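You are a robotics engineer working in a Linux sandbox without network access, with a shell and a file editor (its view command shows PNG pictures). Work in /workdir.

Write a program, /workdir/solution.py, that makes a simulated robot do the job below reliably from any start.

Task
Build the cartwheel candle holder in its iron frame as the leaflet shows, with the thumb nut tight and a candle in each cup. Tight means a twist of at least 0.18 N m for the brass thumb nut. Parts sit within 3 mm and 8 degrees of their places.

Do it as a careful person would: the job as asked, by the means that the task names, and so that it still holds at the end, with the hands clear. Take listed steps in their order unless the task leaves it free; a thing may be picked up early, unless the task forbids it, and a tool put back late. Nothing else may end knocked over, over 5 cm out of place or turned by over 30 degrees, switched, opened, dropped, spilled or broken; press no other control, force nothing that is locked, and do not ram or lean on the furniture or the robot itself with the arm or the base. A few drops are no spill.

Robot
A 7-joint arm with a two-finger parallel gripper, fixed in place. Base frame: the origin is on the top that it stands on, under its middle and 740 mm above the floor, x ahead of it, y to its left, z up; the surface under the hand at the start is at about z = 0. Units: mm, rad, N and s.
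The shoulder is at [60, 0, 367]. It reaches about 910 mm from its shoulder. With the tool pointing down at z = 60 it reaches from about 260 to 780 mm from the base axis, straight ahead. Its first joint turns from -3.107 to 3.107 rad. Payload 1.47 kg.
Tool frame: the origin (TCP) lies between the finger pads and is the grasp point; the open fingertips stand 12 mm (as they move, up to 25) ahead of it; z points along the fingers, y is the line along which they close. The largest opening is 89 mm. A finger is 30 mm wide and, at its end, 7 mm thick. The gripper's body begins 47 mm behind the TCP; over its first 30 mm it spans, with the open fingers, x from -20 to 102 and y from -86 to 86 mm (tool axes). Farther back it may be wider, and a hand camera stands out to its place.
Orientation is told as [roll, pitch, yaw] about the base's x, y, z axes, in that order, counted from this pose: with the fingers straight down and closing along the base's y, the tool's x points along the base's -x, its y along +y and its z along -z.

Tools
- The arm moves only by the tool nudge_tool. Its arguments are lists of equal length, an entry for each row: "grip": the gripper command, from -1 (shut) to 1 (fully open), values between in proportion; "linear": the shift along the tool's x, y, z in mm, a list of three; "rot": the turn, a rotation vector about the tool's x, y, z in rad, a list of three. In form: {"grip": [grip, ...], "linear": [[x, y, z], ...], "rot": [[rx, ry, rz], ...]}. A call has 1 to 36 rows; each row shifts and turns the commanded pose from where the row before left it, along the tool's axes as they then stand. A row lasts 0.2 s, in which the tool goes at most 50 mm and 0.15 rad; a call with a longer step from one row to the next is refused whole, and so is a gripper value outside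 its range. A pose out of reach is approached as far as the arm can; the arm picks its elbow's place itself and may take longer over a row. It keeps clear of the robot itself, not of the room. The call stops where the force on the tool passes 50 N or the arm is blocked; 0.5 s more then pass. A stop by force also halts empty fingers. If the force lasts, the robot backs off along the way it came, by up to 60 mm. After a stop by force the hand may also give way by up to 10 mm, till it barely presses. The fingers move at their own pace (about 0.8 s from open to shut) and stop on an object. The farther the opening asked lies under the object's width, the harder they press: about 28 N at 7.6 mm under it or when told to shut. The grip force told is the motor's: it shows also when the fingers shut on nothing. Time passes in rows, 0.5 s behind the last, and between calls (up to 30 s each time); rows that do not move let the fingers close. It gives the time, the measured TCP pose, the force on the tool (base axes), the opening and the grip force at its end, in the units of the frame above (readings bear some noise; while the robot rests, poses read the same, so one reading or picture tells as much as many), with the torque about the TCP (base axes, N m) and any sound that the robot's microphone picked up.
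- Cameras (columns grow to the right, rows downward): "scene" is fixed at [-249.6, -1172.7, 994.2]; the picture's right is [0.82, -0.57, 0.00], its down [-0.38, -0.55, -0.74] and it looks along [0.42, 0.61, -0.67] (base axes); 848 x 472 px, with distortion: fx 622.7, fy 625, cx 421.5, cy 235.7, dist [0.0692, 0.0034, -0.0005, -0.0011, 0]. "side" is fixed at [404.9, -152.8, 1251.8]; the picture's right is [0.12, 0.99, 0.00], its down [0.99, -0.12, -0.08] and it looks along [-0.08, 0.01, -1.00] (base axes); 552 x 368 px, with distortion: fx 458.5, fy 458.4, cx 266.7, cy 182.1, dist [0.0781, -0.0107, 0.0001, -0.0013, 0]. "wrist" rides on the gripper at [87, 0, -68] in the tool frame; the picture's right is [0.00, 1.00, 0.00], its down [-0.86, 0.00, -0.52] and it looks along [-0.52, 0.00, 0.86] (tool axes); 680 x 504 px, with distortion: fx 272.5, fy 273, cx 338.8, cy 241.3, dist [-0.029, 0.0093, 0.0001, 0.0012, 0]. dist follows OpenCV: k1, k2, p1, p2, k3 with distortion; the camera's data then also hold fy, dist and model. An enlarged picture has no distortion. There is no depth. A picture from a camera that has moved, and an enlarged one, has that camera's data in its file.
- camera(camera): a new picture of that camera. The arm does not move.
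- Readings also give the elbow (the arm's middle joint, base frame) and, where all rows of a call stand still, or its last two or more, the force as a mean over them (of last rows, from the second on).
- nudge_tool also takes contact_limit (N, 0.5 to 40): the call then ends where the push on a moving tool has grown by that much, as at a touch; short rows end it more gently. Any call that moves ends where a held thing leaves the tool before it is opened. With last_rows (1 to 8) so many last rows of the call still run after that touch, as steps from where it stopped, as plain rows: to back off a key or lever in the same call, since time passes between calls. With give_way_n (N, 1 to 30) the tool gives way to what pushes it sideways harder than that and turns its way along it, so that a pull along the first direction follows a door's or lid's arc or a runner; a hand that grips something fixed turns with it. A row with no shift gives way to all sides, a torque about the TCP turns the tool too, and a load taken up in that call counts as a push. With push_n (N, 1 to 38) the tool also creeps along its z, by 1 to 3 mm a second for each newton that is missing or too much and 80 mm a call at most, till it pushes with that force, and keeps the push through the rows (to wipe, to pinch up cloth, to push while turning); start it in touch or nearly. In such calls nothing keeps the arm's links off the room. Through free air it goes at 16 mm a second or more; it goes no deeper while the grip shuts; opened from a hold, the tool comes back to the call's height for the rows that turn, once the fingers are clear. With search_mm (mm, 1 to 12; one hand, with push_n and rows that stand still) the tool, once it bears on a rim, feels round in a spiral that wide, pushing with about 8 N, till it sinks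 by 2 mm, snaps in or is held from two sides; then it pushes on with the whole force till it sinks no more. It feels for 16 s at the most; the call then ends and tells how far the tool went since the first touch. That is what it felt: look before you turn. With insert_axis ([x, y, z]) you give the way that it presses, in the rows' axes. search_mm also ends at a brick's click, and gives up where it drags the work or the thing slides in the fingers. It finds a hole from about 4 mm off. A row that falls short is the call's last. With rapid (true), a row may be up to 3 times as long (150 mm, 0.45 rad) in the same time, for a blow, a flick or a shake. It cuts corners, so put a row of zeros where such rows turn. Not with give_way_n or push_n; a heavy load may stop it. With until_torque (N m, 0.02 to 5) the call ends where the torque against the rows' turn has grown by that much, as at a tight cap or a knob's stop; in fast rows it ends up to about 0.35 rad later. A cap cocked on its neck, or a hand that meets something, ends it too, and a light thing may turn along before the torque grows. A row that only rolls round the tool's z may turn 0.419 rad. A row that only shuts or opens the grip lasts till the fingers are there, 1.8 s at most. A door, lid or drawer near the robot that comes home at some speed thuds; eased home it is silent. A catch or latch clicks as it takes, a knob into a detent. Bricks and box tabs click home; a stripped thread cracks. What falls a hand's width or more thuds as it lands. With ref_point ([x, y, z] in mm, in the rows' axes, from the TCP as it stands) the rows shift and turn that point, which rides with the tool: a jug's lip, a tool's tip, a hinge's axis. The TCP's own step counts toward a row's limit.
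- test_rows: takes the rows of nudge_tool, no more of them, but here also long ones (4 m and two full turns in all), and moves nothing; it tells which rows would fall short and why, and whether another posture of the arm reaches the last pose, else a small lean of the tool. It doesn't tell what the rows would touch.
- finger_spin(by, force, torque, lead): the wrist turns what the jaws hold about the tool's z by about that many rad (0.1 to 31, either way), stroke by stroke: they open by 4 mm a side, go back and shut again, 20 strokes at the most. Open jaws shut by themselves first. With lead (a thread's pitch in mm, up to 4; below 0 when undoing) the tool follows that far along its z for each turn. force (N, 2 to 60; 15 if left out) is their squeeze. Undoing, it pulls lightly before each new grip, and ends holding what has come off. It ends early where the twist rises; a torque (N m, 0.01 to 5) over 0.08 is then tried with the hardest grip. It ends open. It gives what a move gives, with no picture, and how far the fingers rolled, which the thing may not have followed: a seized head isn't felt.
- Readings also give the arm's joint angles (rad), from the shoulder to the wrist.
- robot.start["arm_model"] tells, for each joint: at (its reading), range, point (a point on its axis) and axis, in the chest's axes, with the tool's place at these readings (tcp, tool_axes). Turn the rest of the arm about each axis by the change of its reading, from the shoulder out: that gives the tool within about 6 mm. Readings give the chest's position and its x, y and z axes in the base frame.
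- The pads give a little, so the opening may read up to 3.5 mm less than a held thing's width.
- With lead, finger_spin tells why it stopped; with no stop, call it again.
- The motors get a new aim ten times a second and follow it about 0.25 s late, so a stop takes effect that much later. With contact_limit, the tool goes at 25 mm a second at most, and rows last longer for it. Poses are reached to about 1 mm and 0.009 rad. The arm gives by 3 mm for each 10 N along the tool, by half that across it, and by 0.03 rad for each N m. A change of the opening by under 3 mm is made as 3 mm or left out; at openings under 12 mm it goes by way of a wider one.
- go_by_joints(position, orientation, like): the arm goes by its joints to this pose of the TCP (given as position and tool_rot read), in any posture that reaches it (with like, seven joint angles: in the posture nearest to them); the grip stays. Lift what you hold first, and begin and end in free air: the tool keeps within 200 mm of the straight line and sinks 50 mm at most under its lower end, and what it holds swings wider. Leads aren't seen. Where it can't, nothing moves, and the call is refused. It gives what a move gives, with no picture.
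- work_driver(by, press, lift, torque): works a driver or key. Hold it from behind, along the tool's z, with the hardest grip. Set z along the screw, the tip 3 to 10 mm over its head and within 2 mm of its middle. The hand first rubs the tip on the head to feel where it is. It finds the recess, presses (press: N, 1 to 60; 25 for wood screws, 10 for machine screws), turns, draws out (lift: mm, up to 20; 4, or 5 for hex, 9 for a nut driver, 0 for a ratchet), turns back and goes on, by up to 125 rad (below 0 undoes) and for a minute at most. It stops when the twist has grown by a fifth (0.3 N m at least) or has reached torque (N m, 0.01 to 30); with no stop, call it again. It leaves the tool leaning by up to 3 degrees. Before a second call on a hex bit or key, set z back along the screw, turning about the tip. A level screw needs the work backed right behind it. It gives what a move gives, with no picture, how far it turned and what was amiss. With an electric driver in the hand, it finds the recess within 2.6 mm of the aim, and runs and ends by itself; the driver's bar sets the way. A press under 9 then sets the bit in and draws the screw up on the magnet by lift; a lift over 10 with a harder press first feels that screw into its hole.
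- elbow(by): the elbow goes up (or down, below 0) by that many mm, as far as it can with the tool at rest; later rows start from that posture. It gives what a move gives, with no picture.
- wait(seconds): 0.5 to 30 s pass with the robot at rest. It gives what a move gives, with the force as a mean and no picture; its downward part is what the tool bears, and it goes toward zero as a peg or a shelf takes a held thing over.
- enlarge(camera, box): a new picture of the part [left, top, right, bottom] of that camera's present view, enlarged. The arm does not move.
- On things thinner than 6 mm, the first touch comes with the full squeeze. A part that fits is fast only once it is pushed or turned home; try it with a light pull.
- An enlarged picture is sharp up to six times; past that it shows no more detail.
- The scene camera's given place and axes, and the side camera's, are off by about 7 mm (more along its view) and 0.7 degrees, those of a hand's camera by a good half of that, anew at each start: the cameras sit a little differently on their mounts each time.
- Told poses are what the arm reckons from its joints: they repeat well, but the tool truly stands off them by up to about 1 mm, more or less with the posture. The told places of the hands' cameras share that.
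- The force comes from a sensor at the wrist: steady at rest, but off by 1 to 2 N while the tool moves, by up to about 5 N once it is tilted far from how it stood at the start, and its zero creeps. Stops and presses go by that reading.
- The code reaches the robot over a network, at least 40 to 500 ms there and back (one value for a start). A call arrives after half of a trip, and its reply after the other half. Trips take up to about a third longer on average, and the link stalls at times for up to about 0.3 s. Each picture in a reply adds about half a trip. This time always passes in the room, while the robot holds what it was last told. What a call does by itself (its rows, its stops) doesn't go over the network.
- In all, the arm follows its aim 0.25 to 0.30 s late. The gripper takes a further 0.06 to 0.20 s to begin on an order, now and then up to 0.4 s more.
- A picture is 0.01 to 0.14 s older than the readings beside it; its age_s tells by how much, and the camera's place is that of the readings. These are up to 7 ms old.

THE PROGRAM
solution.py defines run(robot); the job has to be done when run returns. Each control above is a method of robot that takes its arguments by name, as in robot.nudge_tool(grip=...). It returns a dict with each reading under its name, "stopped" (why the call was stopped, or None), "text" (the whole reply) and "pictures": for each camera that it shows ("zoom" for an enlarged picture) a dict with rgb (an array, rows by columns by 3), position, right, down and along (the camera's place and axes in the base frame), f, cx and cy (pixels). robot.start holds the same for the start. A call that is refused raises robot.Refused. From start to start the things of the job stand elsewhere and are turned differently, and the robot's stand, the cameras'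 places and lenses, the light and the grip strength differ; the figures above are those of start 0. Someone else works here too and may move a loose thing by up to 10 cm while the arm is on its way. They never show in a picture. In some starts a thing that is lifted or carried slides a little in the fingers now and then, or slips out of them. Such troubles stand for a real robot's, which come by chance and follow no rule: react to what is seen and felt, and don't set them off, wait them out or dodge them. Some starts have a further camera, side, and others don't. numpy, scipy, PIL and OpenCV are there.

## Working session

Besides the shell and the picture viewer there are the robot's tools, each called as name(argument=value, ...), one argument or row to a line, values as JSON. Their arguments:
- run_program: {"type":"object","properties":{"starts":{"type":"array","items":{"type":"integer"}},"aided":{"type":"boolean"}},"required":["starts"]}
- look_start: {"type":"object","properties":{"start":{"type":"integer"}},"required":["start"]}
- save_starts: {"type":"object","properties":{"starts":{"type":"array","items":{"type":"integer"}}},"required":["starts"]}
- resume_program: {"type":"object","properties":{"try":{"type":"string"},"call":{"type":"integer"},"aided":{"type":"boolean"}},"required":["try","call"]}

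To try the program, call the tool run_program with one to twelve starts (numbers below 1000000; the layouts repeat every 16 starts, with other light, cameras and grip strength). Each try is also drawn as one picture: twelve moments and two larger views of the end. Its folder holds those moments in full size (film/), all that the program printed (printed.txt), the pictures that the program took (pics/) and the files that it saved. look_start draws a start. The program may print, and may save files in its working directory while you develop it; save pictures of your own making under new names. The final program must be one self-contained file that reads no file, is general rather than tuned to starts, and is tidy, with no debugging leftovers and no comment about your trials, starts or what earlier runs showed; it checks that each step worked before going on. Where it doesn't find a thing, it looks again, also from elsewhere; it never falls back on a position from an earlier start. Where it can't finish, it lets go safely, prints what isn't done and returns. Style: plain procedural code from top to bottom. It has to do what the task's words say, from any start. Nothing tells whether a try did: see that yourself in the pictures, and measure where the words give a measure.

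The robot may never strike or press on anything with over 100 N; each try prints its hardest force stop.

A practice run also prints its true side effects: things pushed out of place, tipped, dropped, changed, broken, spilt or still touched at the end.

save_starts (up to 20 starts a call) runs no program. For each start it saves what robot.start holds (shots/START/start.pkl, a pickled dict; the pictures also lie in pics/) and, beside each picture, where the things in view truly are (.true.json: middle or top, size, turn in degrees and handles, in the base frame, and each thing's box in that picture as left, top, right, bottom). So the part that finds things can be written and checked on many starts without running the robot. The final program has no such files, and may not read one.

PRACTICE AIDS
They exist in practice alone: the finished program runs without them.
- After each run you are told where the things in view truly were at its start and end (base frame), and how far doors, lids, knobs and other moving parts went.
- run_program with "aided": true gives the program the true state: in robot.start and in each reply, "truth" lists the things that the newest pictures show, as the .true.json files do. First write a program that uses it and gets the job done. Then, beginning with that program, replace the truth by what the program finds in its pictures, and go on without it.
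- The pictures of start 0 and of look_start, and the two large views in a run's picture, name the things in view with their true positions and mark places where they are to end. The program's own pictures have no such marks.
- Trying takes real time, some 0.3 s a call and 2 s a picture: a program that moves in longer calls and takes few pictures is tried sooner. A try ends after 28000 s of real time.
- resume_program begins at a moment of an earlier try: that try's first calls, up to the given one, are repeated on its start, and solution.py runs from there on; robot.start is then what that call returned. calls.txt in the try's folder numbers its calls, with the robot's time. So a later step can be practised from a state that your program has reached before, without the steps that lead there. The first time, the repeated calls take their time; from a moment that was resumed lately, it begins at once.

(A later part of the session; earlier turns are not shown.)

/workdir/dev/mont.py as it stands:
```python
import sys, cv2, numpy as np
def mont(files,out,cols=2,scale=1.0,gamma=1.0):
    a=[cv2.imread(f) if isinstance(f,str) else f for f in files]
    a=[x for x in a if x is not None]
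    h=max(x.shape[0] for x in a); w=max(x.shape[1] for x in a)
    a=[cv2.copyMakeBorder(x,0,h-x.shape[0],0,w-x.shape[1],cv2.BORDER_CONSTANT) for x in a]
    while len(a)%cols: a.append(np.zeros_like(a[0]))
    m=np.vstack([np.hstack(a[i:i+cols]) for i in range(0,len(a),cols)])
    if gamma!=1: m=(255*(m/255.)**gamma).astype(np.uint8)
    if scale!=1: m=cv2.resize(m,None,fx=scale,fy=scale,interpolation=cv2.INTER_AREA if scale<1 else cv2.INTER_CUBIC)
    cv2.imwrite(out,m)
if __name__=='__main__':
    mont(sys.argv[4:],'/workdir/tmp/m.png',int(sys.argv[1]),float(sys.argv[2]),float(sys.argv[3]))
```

View /workdir/tmp/m1.png

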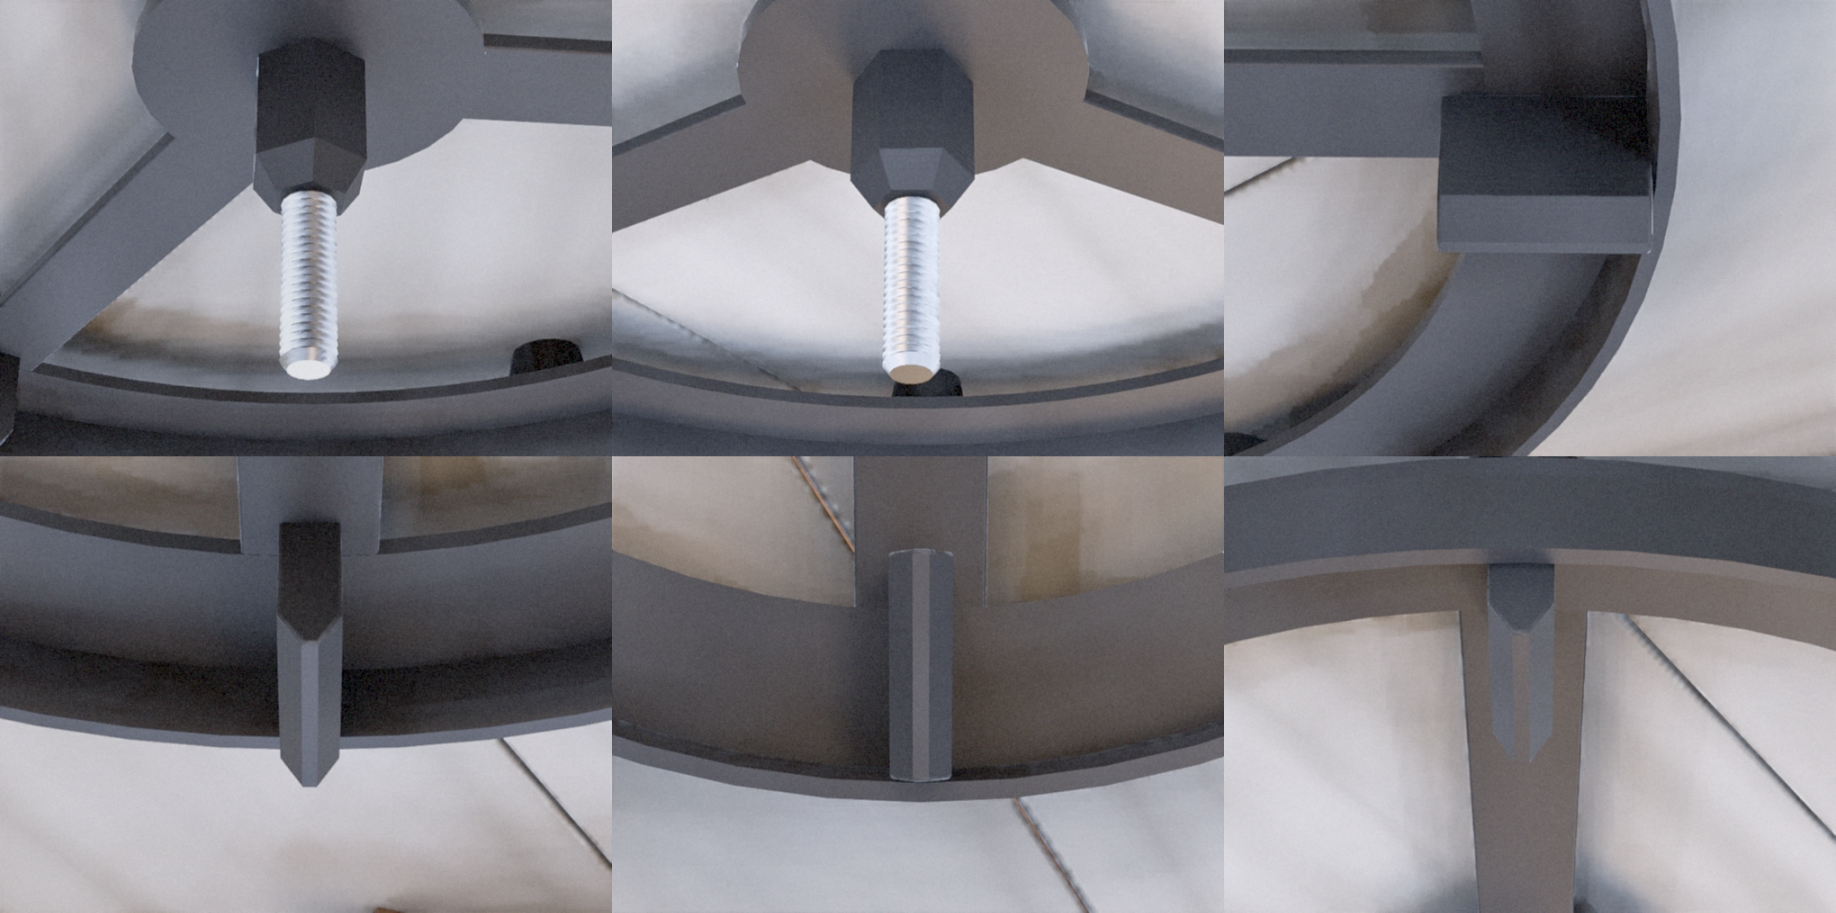

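View /workdir/tmp/m2.png

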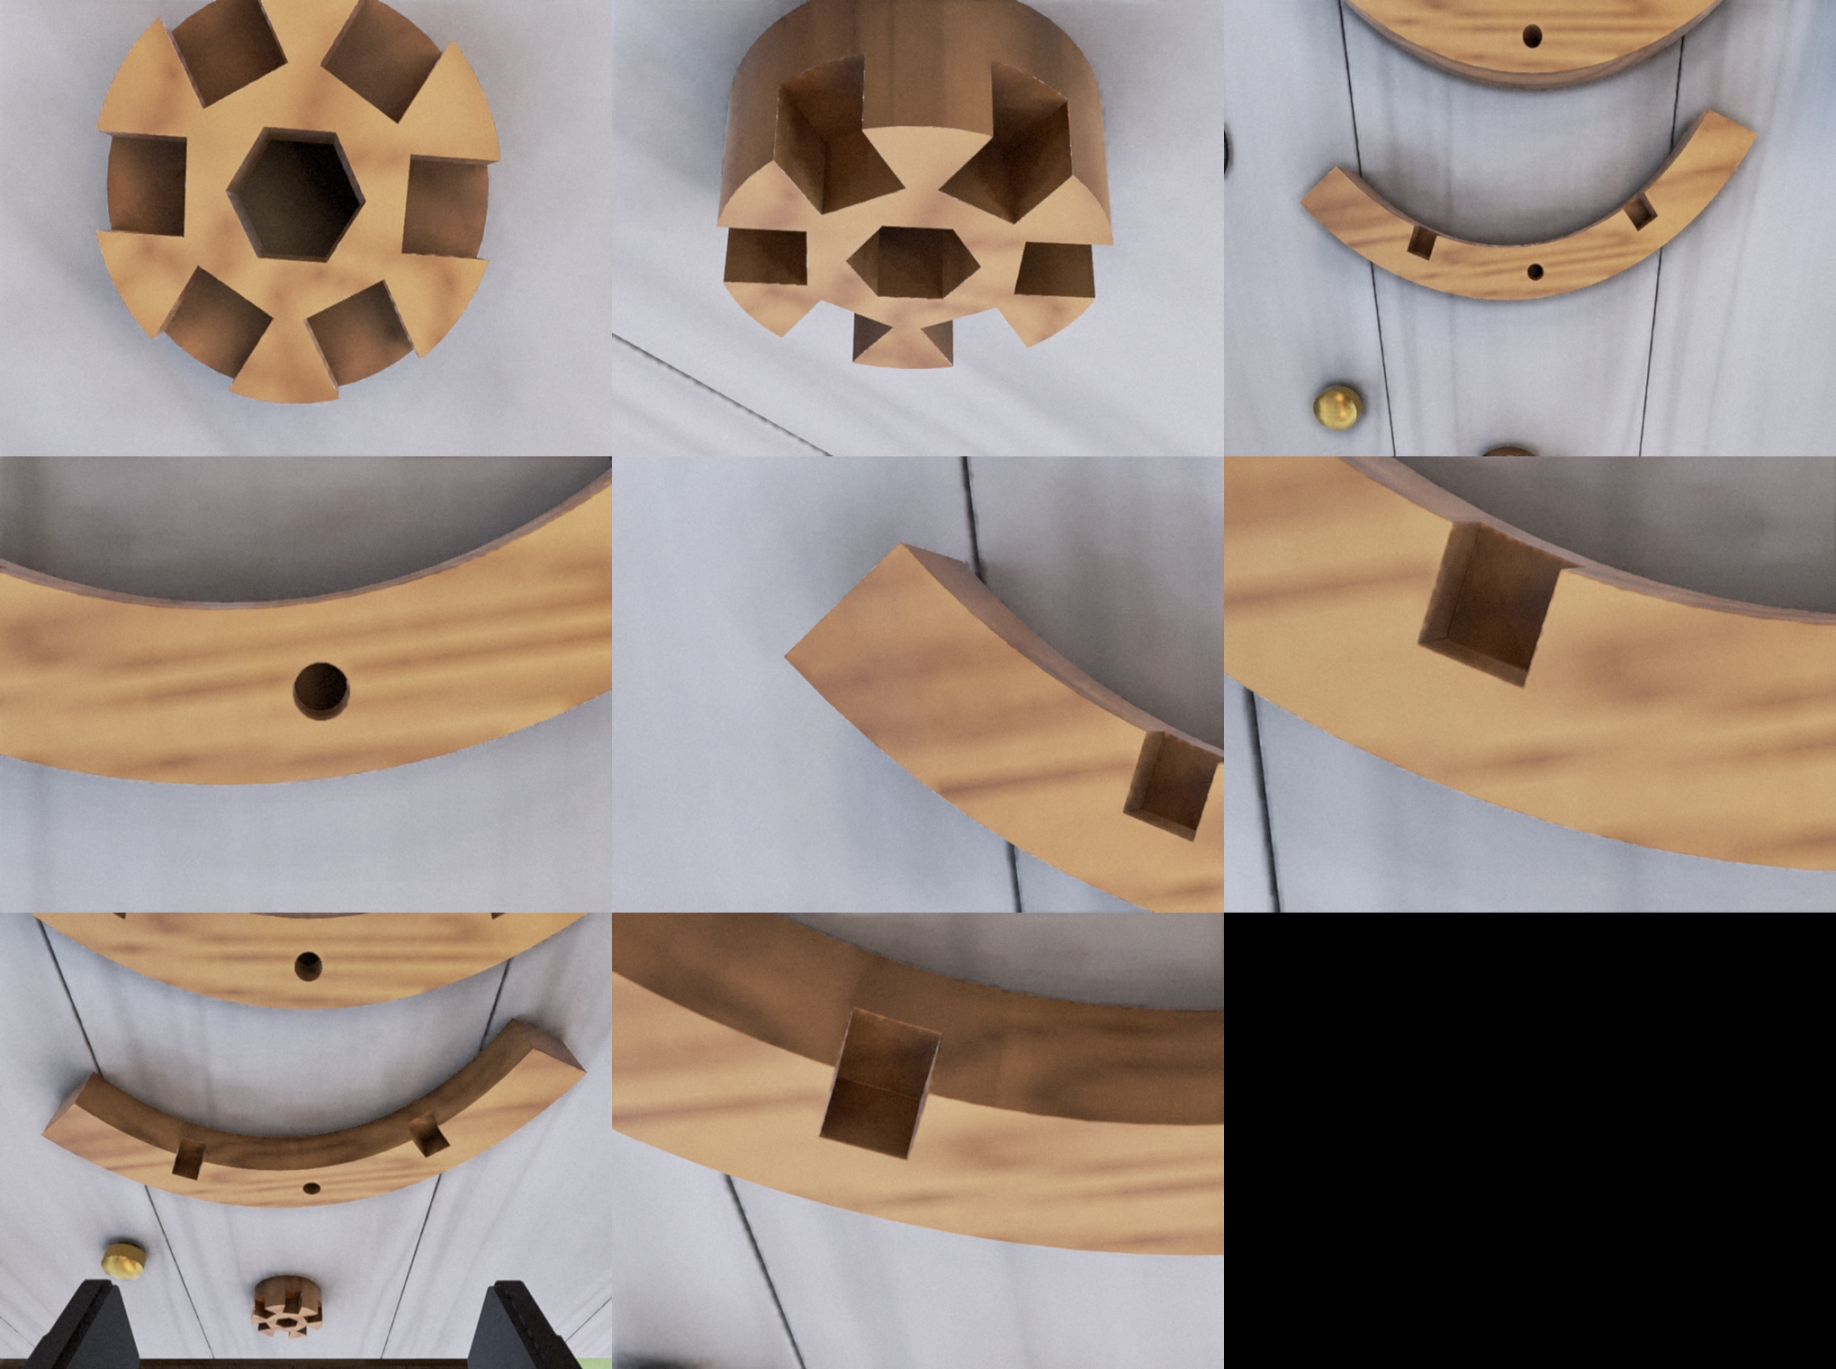

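View /workdir/tmp/m.png

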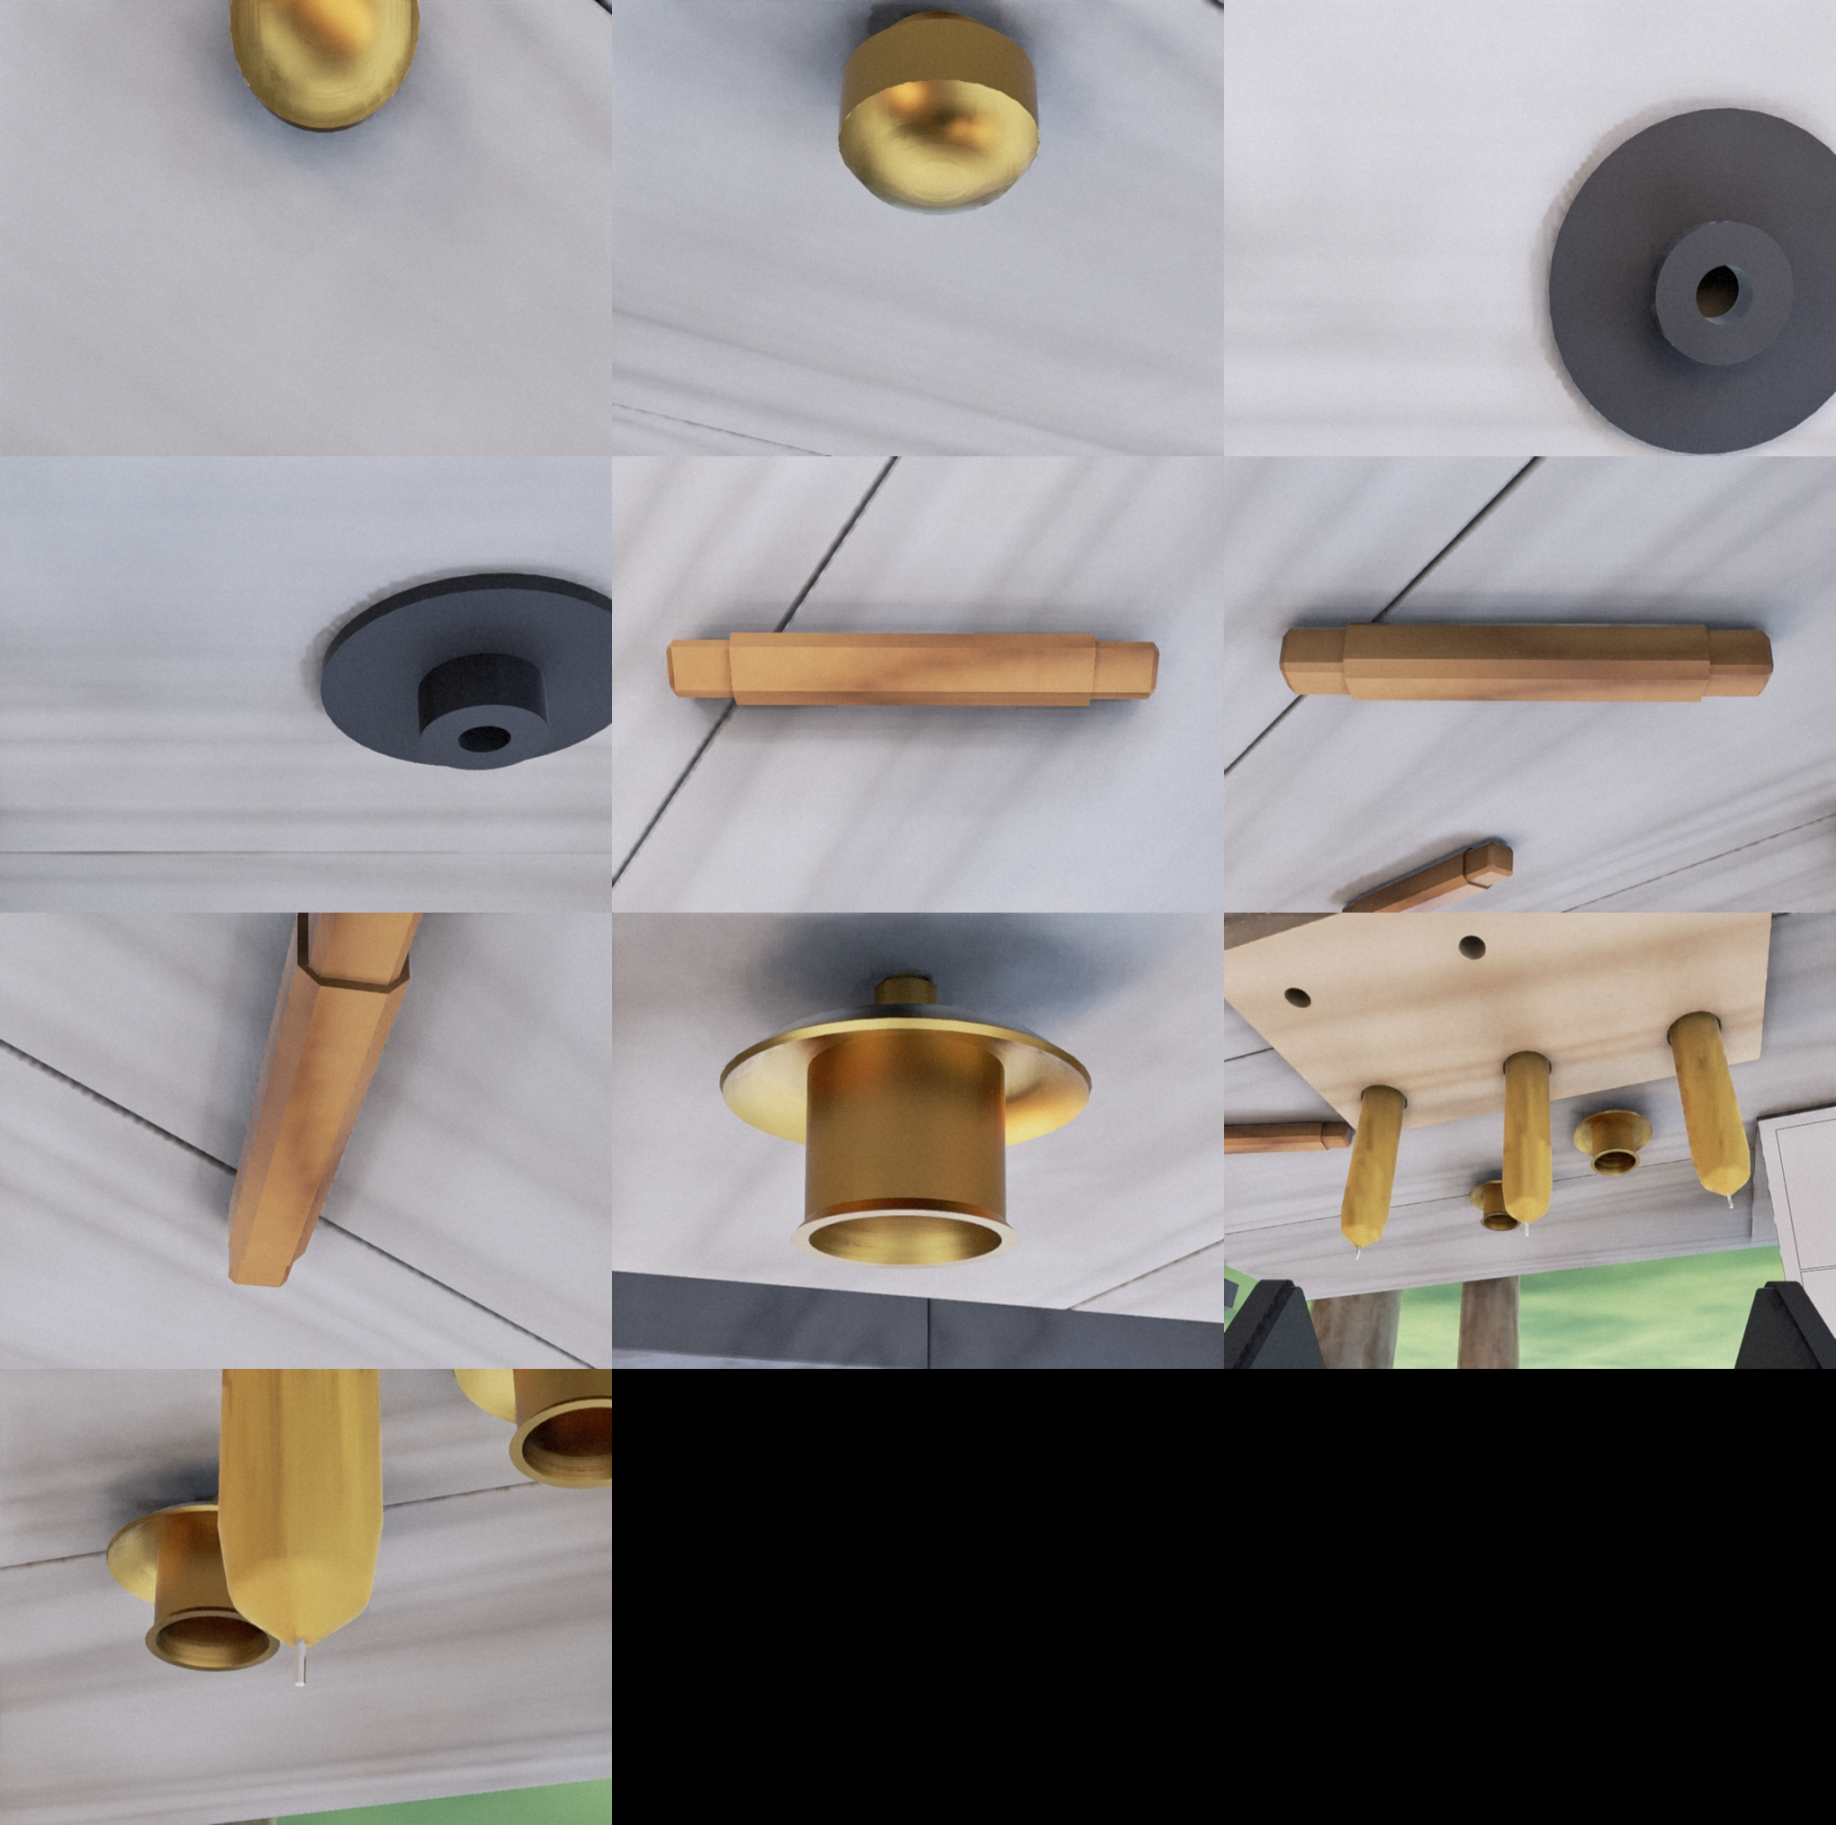

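```bash
cd /workdir; cat > dev/meas.py <<'EOF'
import numpy as np, cv2, json, glob
from scipy.spatial.transform import Rotation as Rot
from scipy.optimize import least_squares
def load(f):
    d=json.load(open(f+'.json')); im=cv2.imread(f+'.png')[:,:,::-1]
    return dict(rgb=im,p=np.array(d['position']),A=np.array([d['right'],d['down'],d['along']]),f=d['f'],c=np.array([d['cx'],d['cy']]),name=f)
def cam(v,cal):
    A=Rot.from_rotvec(cal[3:6]).as_matrix()@v['A']
    return v['p']+v['A'].T@cal[:3],A
def proj(v,cal,P):
    p,A=cam(v,cal); q=(np.atleast_2d(P)-p)@A.T
    return q[:,:2]/q[:,2:]*v['f']+v['c']+(cal[6] if len(cal)>6 else 0)
def back(v,cal,uv,z):
    p,A=cam(v,cal); uv=np.atleast_2d(uv)-(cal[6] if len(cal)>6 else 0)
    d=np.c_[(uv-v['c'])/v['f'],np.ones(len(uv))]@A
    return p+d*((z-p[2])/d[:,2])[:,None]
def ortho(v,cal,c,z,half,res,yaw=0):
    n=int(2*half/res); g=(np.arange(n)-n/2)*res
    X,Y=np.meshgrid(g,-g); cs,sn=np.cos(yaw),np.sin(yaw)
    P=np.c_[c[0]+(cs*X-sn*Y).ravel(),c[1]+(sn*X+cs*Y).ravel(),np.full(n*n,z)]
    uv=proj(v,cal,P).reshape(n,n,2).astype(np.float32)
    return cv2.remap(np.ascontiguousarray(v['rgb']),uv[...,0],uv[...,1],cv2.INTER_CUBIC)
def match(v,uv,nrm,reach):
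    if 'L' not in v: v['L']=cv2.GaussianBlur(np.sqrt(v['rgb'].astype(np.float32)/255),(0,0),0.8)
    s=np.arange(-reach-1,reach+1.01,0.5); t=np.c_[-nrm[:,1],nrm[:,0]]
    prof=0
    for k in (-3,-1.5,0,1.5,3):
        q=(uv[:,None]+s[None,:,None]*nrm[:,None]+k*t[:,None]).astype(np.float32)
        prof=prof+cv2.remap(v['L'],q[...,0],q[...,1],cv2.INTER_CUBIC,borderMode=cv2.BORDER_REPLICATE)/5
    g=np.linalg.norm(prof[:,2:]-prof[:,:-2],axis=2); s=s[1:-1]
    w=g*np.exp(-0.5*(s/reach)**2*2); w[:,[0,-1]]=0
    w[:,1:-1]*=(g[:,1:-1]>=g[:,2:])&(g[:,1:-1]>=g[:,:-2])
    i=np.clip(w.argmax(1),1,len(s)-2); k=np.arange(len(i))
    a,b,c=g[k,i-1],g[k,i],g[k,i+1]
    d=s[i]+0.5*np.clip(0.5*(a-c)/np.minimum(a-2*b+c,-1e-9),-1,1)
    return d,b*(w[k,i]>0)
def fit(views,geo,x0,free,reaches,calf,thr=0.008):
    """geo(x,view)->P,T,mask in world"""
    x=dict(x0)
    for reach in reaches:
        M=[]
        for v in views:
            cal=calf(x); P,T,m=geo(x,v,cam(v,cal)[0])
            uv=proj(v,cal,P); t=proj(v,cal,P+0.1*T)-uv; t/=np.linalg.norm(t,axis=1)[:,None]; n=np.c_[-t[:,1],t[:,0]]
            h,w=v['rgb'].shape[:2]
            m=m&(uv[:,0]>4)&(uv[:,0]<w-4)&(uv[:,1]>4)&(uv[:,1]<h-4)
            sc=v['f']/np.median((P-v['p'])@v['A'][2])
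            d,g=match(v,uv,n,max(2,reach*sc)); m&=g>thr
            M.append((m,uv+d[:,None]*n,n,sc)); v['M']=M[-1]
        def res(y):
            xx=dict(x); xx.update(zip(free,y)); cal=calf(xx); out=[]
            for v,(m,tg,n,sc) in zip(views,M):
                P,_,_=geo(xx,v,cam(v,cal)[0]); out.append((((proj(v,cal,P)-tg)*n).sum(1)/sc)[m])
            return np.concatenate(out)
        r=least_squares(res,[x[k] for k in free],loss='cauchy',f_scale=max(0.1,reach/4),x_scale='jac',max_nfev=15)
        x.update(zip(free,r.x))
    print('n',len(r.fun),'med',np.median(np.abs(r.fun)))
    return x
def draw(v,geo,x,calf,gamma=0.6,k=2):
    cal=calf(x); P,T,m=geo(x,v,cam(v,cal)[0]); uv=proj(v,cal,P)
    im=(255*(v['rgb'][:,:,::-1]/255.)**gamma).astype(np.uint8); im=cv2.resize(im,None,fx=k,fy=k,interpolation=cv2.INTER_CUBIC)
    for u in uv[m]: cv2.circle(im,(int((u[0]+.5)*k),int((u[1]+.5)*k)),1,(0,255,0),-1)
    return im
def arc(r,z,a0=0,a1=2*np.pi,n=60,c=(0,0)):
    a=a0+(a1-a0)*(np.arange(n)+.5)/n
    return np.c_[c[0]+r*np.cos(a),c[1]+r*np.sin(a),np.full(n,z)],np.c_[-np.sin(a),np.cos(a),0*a]
def seg(a,b,n=10):
    a,b=np.array(a,float),np.array(b,float); t=(np.arange(n)+.5)/n
    return a+t[:,None]*(b-a),np.tile((b-a)/np.linalg.norm(b-a),(n,1))
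def rz(a): return Rot.from_euler('z',a).as_matrix()
EOF
cat > dev/m_frame.py <<'EOF'
from meas import *
from mont import mont
import pickle
A='/workdir/runs/004_start0/'; B='/workdir/runs/005_start0/'
V=[load(A+f'frame{i}') for i in range(4)]+[load(A+f'post{i}') for i in range(4)]+[load(A+f'postn{i}') for i in range(3)]
V2=[load(B+n) for n in ['postside','postside2','div0','div1','div2','div3']]
def geo(x,v,c):
    R=rz(x['yaw']); o=np.array([x['x'],x['y'],0]); cl=R.T@(c-o)
    L=[]
    def add(PT,nrm_sign,zalt=None,always=False):
        # silhouette of a plate edge: top edge if the side faces away, else lower edge
        P,T=PT; N=np.c_[T[:,1],-T[:,0],0*T[:,0]]*nrm_sign
        f=((cl-P)*N).sum(1)
        L.append((P,T,(f<0)|always))
        if zalt is not None:
            Q=P.copy(); Q[:,2]=zalt; L.append((Q,T,f>30))
    for k in range(3):
        a=np.pi/3+k*2*np.pi/3
        add(arc(x['ri'],x['zt'],a+0.2,a+2.094-0.2,25),-1,x['zb'])
        add(arc(x['ro'],x['zw'],a+0.1,a+2.094-0.1,25),1,x['zb'])
        add(arc(x['rd'],x['zt'],a+0.45,a+2.094-0.45,10),1,x['zb'])
        for s in (1,-1):
            P,T=seg([32,s*x['w'],x['zt']],[100,s*x['w'],x['zt']],15)
            add((P@rz(a).T,T@rz(a).T),-s,x['zb'])
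    P,T=arc(x['rs'],x['zs'],n=20); L.append((P,T,np.full(20,'post' in v['name'])))
    return np.vstack([l[0] for l in L])@R.T+o,np.vstack([l[1] for l in L])@R.T,np.concatenate([l[2] for l in L])
calf=lambda x:np.array([x['c%d'%i] for i in range(7)])
x=dict(x=327,y=-168,yaw=np.radians(-5),ri=116,ro=144.5,zt=11,zb=8,zw=25,rd=28,w=9,rs=3,zs=63,**{'c%d'%i:0 for i in range(7)})
C=['c%d'%i for i in range(6)]
x=fit(V[:4],geo,x,['yaw','ri','w','c0','c1'],[10,6,3],calf); print(x)
x=fit(V,geo,x,['x','y','yaw','ri','w','rd','ro']+C,[4,3,2],calf); print(x)
x=fit(V+V2,geo,x,['x','y','yaw','ri','w','rd','ro','zt','zb','zw','rs','zs','c6']+C,[3,2,1,0.6,0.4],calf); print({k:round(float(v),4) for k,v in x.items()})
pickle.dump(calf(x),open('cal0.pkl','wb'))
mont([draw(v,geo,x,calf) for v in [V[0],V[8],V2[0],V2[2],V2[3],V2[5]]],'/workdir/tmp/m.png',3,0.48)
EOF
cd dev; time python3 m_frame.py
```

```text
n 921 med 0.4791545334576214
{'x': 327, 'y': -168, 'yaw': np.float64(-0.0826813635588938), 'ri': np.float64(117.91318162009051), 'ro': 144.5, 'zt': 11, 'zb': 8, 'zw': 25, 'rd': 28, 'w': np.float64(9.69074717406207), 'rs': 3, 'zs': 63, 'c0': np.float64(0.1030236936389685), 'c1': np.float64(6.5962144365918824), 'c2': 0, 'c3': 0, 'c4': 0, 'c5': 0, 'c6': 0}
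n 1475 med 0.21808130749230797
{'x': np.float64(326.34390118534026), 'y': np.float64(-168.58619415844998), 'yaw': np.float64(-0.18685298306588655), 'ri': np.float64(118.97559257373244), 'ro': np.float64(146.20789748334062), 'zt': 11, 'zb': 8, 'zw': 25, 'rd': np.float64(27.366740761156866), 'w': np.float64(9.07139077389056), 'rs': 3, 'zs': 63, 'c0': np.float64(8.290680196494375), 'c1': np.float64(2.5582244924244546), 'c2': np.float64(-4.646420327880294), 'c3': np.float64(0.014913931930937388), 'c4': np.float64(0.05700827728685494), 'c5': np.float64(-0.0842090521639777), 'c6': 0}
n 1552 med 0.16399432280999743
{'x': 326.4815, 'y': -168.6095, 'yaw': -0.1251, 'ri': 117.2184, 'ro': 144.9996, 'zt': 12.9332, 'zb': 10.7708, 'zw': 26.0459, 'rd': 27.122, 'w': 9.0021, 'rs': 3.0348, 'zs': 63.3566, 'c0': 4.8769, 'c1': 3.17, 'c2': -2.6264, 'c3': 0.011, 'c4': 0.0266, 'c5': -0.0309, 'c6': -0.256}
real	0m29.674s
user	0m35.585s
sys	0m0.454s
```

View /workdir/tmp/m.png

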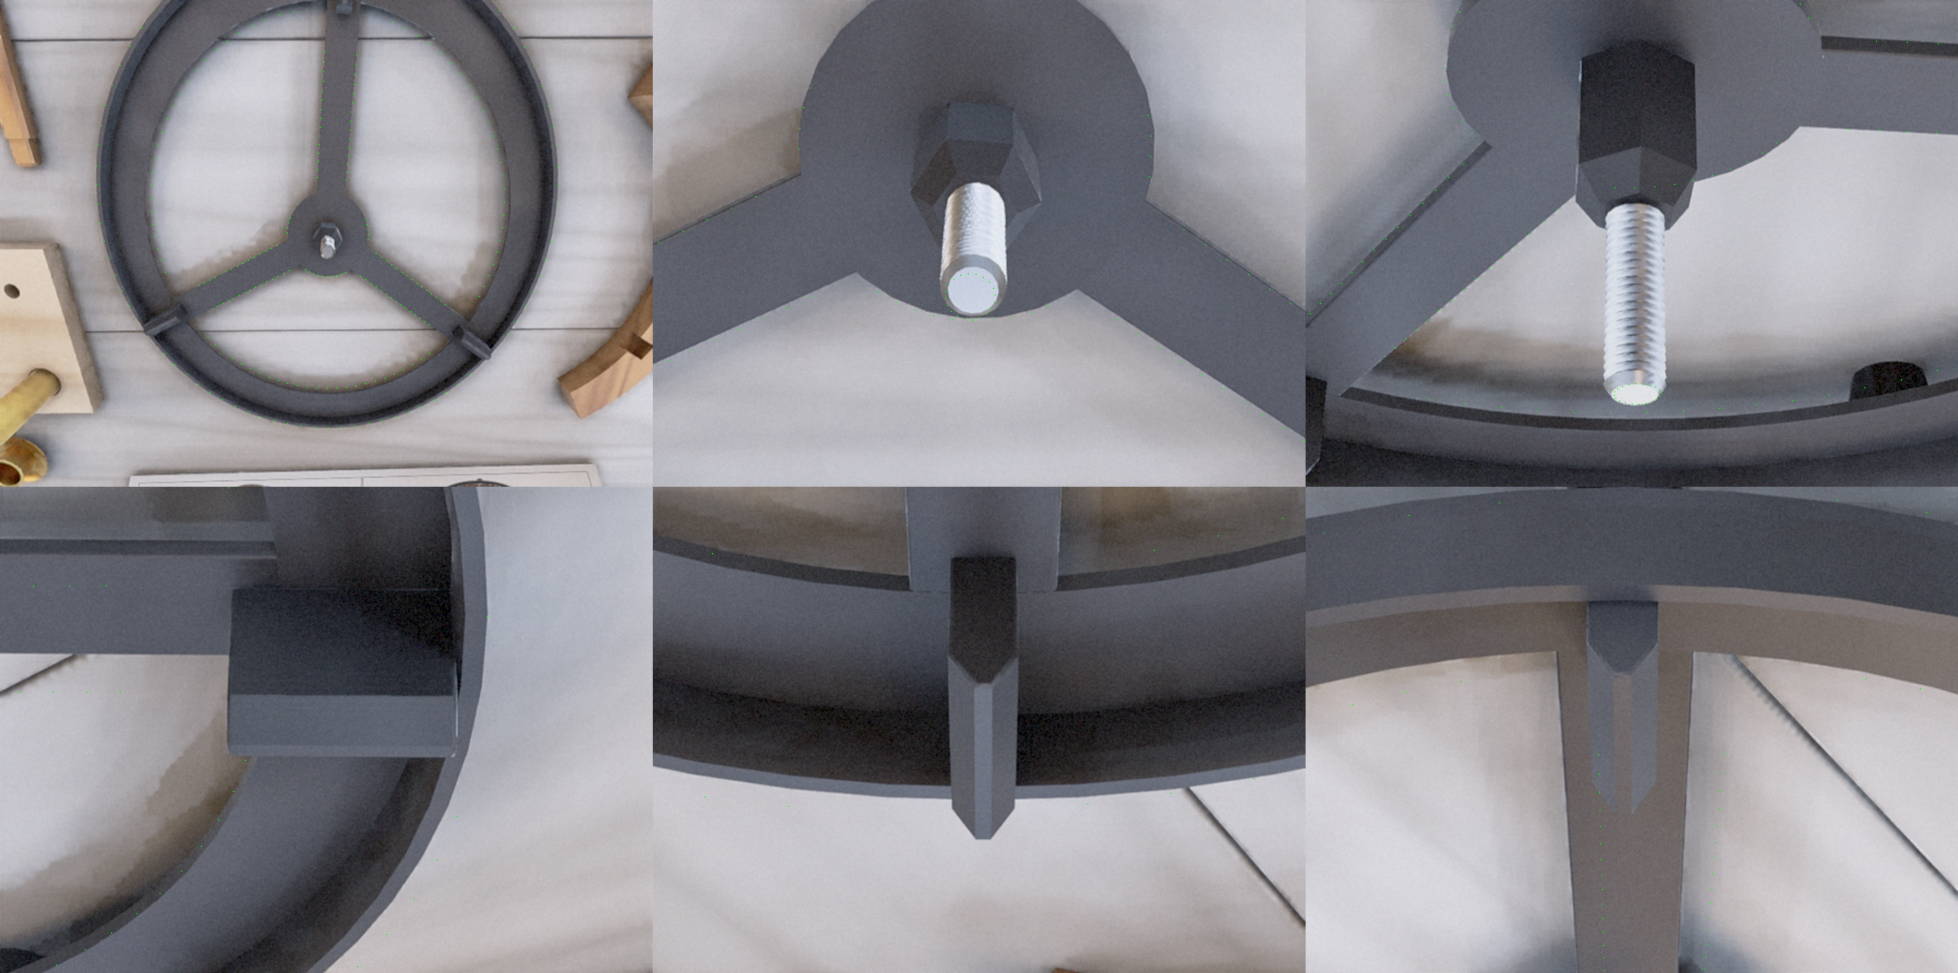

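```bash
cd /workdir/dev; python3 - <<'EOF'
s=open('m_frame.py').read()
a=s.index("x=fit(V[:4]"); b=s.index("pickle.dump")
s=s[:a]+"""x.update(ri=116,zt=13,zb=10,zw=26,rd=27)
x=fit(V[:4],geo,x,['ri','c0','c1','c2'],[10,6,3],calf); print(x)
x=fit(V+V2,geo,x,['x','y','ri','ro','c0','c1','c2','c3'],[5,3,2],calf); print(x)
x=fit(V+V2,geo,x,['x','y','yaw','ri','w','rd','ro','zt','zb','zw','rs','zs','c6']+C,[3,2,1,0.6,0.4],calf); print({k:round(float(v),4) for k,v in x.items()})
"""+s[b:]
open('m_frame.py','w').write(s)
s=open('meas.py').read()
s=s.replace(",1,(0,255,0),-1)",",2,(0,255,0),-1)")
open('meas.py','w').write(s)
EOF
time python3 m_frame.py
```

```text
n 924 med 0.5661911307257481
{'x': 327, 'y': -168, 'yaw': np.float64(-0.08726646259971647), 'ri': np.float64(117.9577286444635), 'ro': 144.5, 'zt': 13, 'zb': 10, 'zw': 26, 'rd': 27, 'w': 9, 'rs': 3, 'zs': 63, 'c0': np.float64(0.1491079047161066), 'c1': np.float64(6.844120116719186), 'c2': np.float64(-1.046874083492983), 'c3': 0, 'c4': 0, 'c5': 0, 'c6': 0}
n 1707 med 0.2824783204475855
{'x': np.float64(326.3307026016334), 'y': np.float64(-168.58916241197417), 'yaw': np.float64(-0.08726646259971647), 'ri': np.float64(117.78689481473035), 'ro': np.float64(144.8749999496986), 'zt': 13, 'zb': 10, 'zw': 26, 'rd': 27, 'w': 9, 'rs': 3, 'zs': 63, 'c0': np.float64(0.21770550237172023), 'c1': np.float64(2.8253676550284457), 'c2': np.float64(-2.6352297434802607), 'c3': np.float64(0.011793428784135833), 'c4': 0, 'c5': 0, 'c6': 0}
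n 1620 med 0.18199581510444268
{'x': 326.3651, 'y': -168.606, 'yaw': -0.0825, 'ri': 115.9176, 'ro': 144.2859, 'zt': 11.6622, 'zb': 10.2922, 'zw': 23.1936, 'rd': 26.8554, 'w': 8.9241, 'rs': 2.9558, 'zs': 61.9165, 'c0': 1.6559, 'c1': 2.7088, 'c2': 1.884, 'c3': 0.0066, 'c4': 0.0034, 'c5': 0.0042, 'c6': -0.2651}
real	0m34.982s
user	0m41.278s
sys	0m0.403s
```

View /workdir/tmp/m.png

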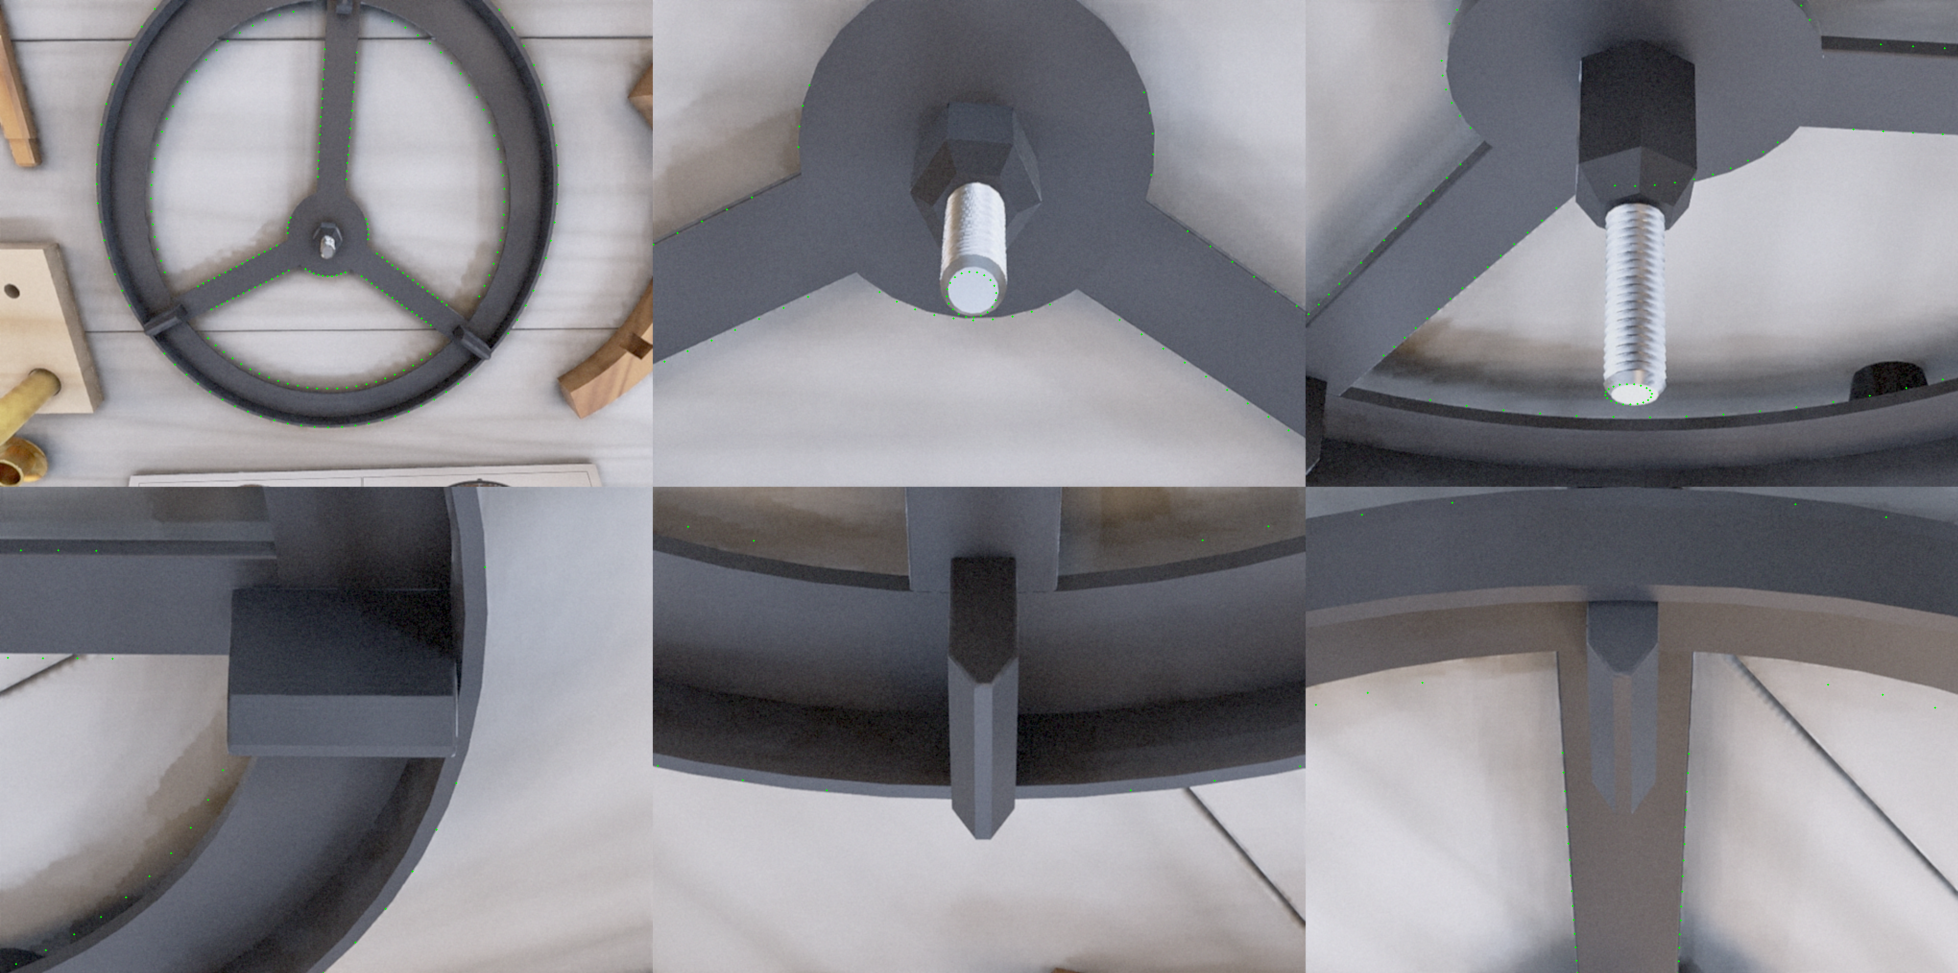

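```bash
cd /workdir/dev; python3 - <<'EOF'
s=open('m_frame.py').read()
a=s.index("x.update(ri=116"); b=s.index("pickle.dump")
s=s[:a]+"""x.update({'x': 326.3651, 'y': -168.606, 'yaw': -0.0825, 'ri': 118, 'ro': 144.5, 'zt': 13, 'zb': 10, 'zw': 25, 'rd': 27, 'w': 9, 'rs': 3, 'zs': 63, 'c0': 1.6559, 'c1': 2.7088, 'c2': 1, 'c3': 0.0066, 'c4': 0.0034, 'c5': 0.0042, 'c6': -0.2651})
x=fit(V+V2,geo,x,['x','y','yaw']+C,[2,1],calf); print({k:round(float(v),4) for k,v in x.items()})
x=fit(V+V2,geo,x,['x','y','yaw','ri','w','rd','ro','zt','zb','zw','rs','zs','c6']+C,[1,0.6,0.6,0.4],calf); print({k:round(float(v),4) for k,v in x.items()})
for v in V+V2:
    m,tg,n,sc=v['M']; P,_,_=geo(x,v,cam(v,calf(x))[0]); e=(((proj(v,calf(x),P)-tg)*n).sum(1)/sc)[m]; print(v['name'][-8:],m.sum(),np.median(abs(e)).round(3),round(sc,2))
"""+s[b:]
open('m_frame.py','w').write(s)
EOF
time python3 m_frame.py
```

```text
n 1659 med 0.24010495005935456
{'x': 326.3543, 'y': -168.6147, 'yaw': -0.0821, 'ri': 118.0, 'ro': 144.5, 'zt': 13.0, 'zb': 10.0, 'zw': 25.0, 'rd': 27.0, 'w': 9.0, 'rs': 3.0, 'zs': 63.0, 'c0': 1.4089, 'c1': 3.5807, 'c2': -0.517, 'c3': 0.0071, 'c4': 0.0024, 'c5': 0.0046, 'c6': -0.2651}
n 1600 med 0.17987102087209078
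{'x': 326.3536, 'y': -168.6147, 'yaw': -0.0823, 'ri': 117.0873, 'ro': 144.5082, 'zt': 11.7924, 'zb': 9.8243, 'zw': 22.5766, 'rd': 26.7982, 'w': 8.8908, 'rs': 2.9498, 'zs': 62.0959, 'c0': 1.613, 'c1': 3.0708, 'c2': 2.0787, 'c3': 0.0053, 'c4': 0.0033, 'c5': 0.0043, 'c6': -0.2286}
0/frame0 240 0.292 1.54
0/frame1 212 0.164 1.56
0/frame2 226 0.293 1.59
0/frame3 208 0.224 1.57
t0/post0 93 0.11 4.57
t0/post1 67 0.162 4.61
t0/post2 94 0.2 4.69
t0/post3 74 0.087 4.62
0/postn0 60 0.216 6.75
0/postn1 39 0.103 6.77
0/postn2 66 0.096 6.75
postside 77 0.193 7.29
ostside2 75 0.113 7.12
rt0/div0 21 0.111 8.55
rt0/div1 9 0.267 19.15
rt0/div2 5 0.105 10.62
rt0/div3 34 0.019 5.22
real	0m23.481s
user	0m28.025s
sys	0m0.323s
```

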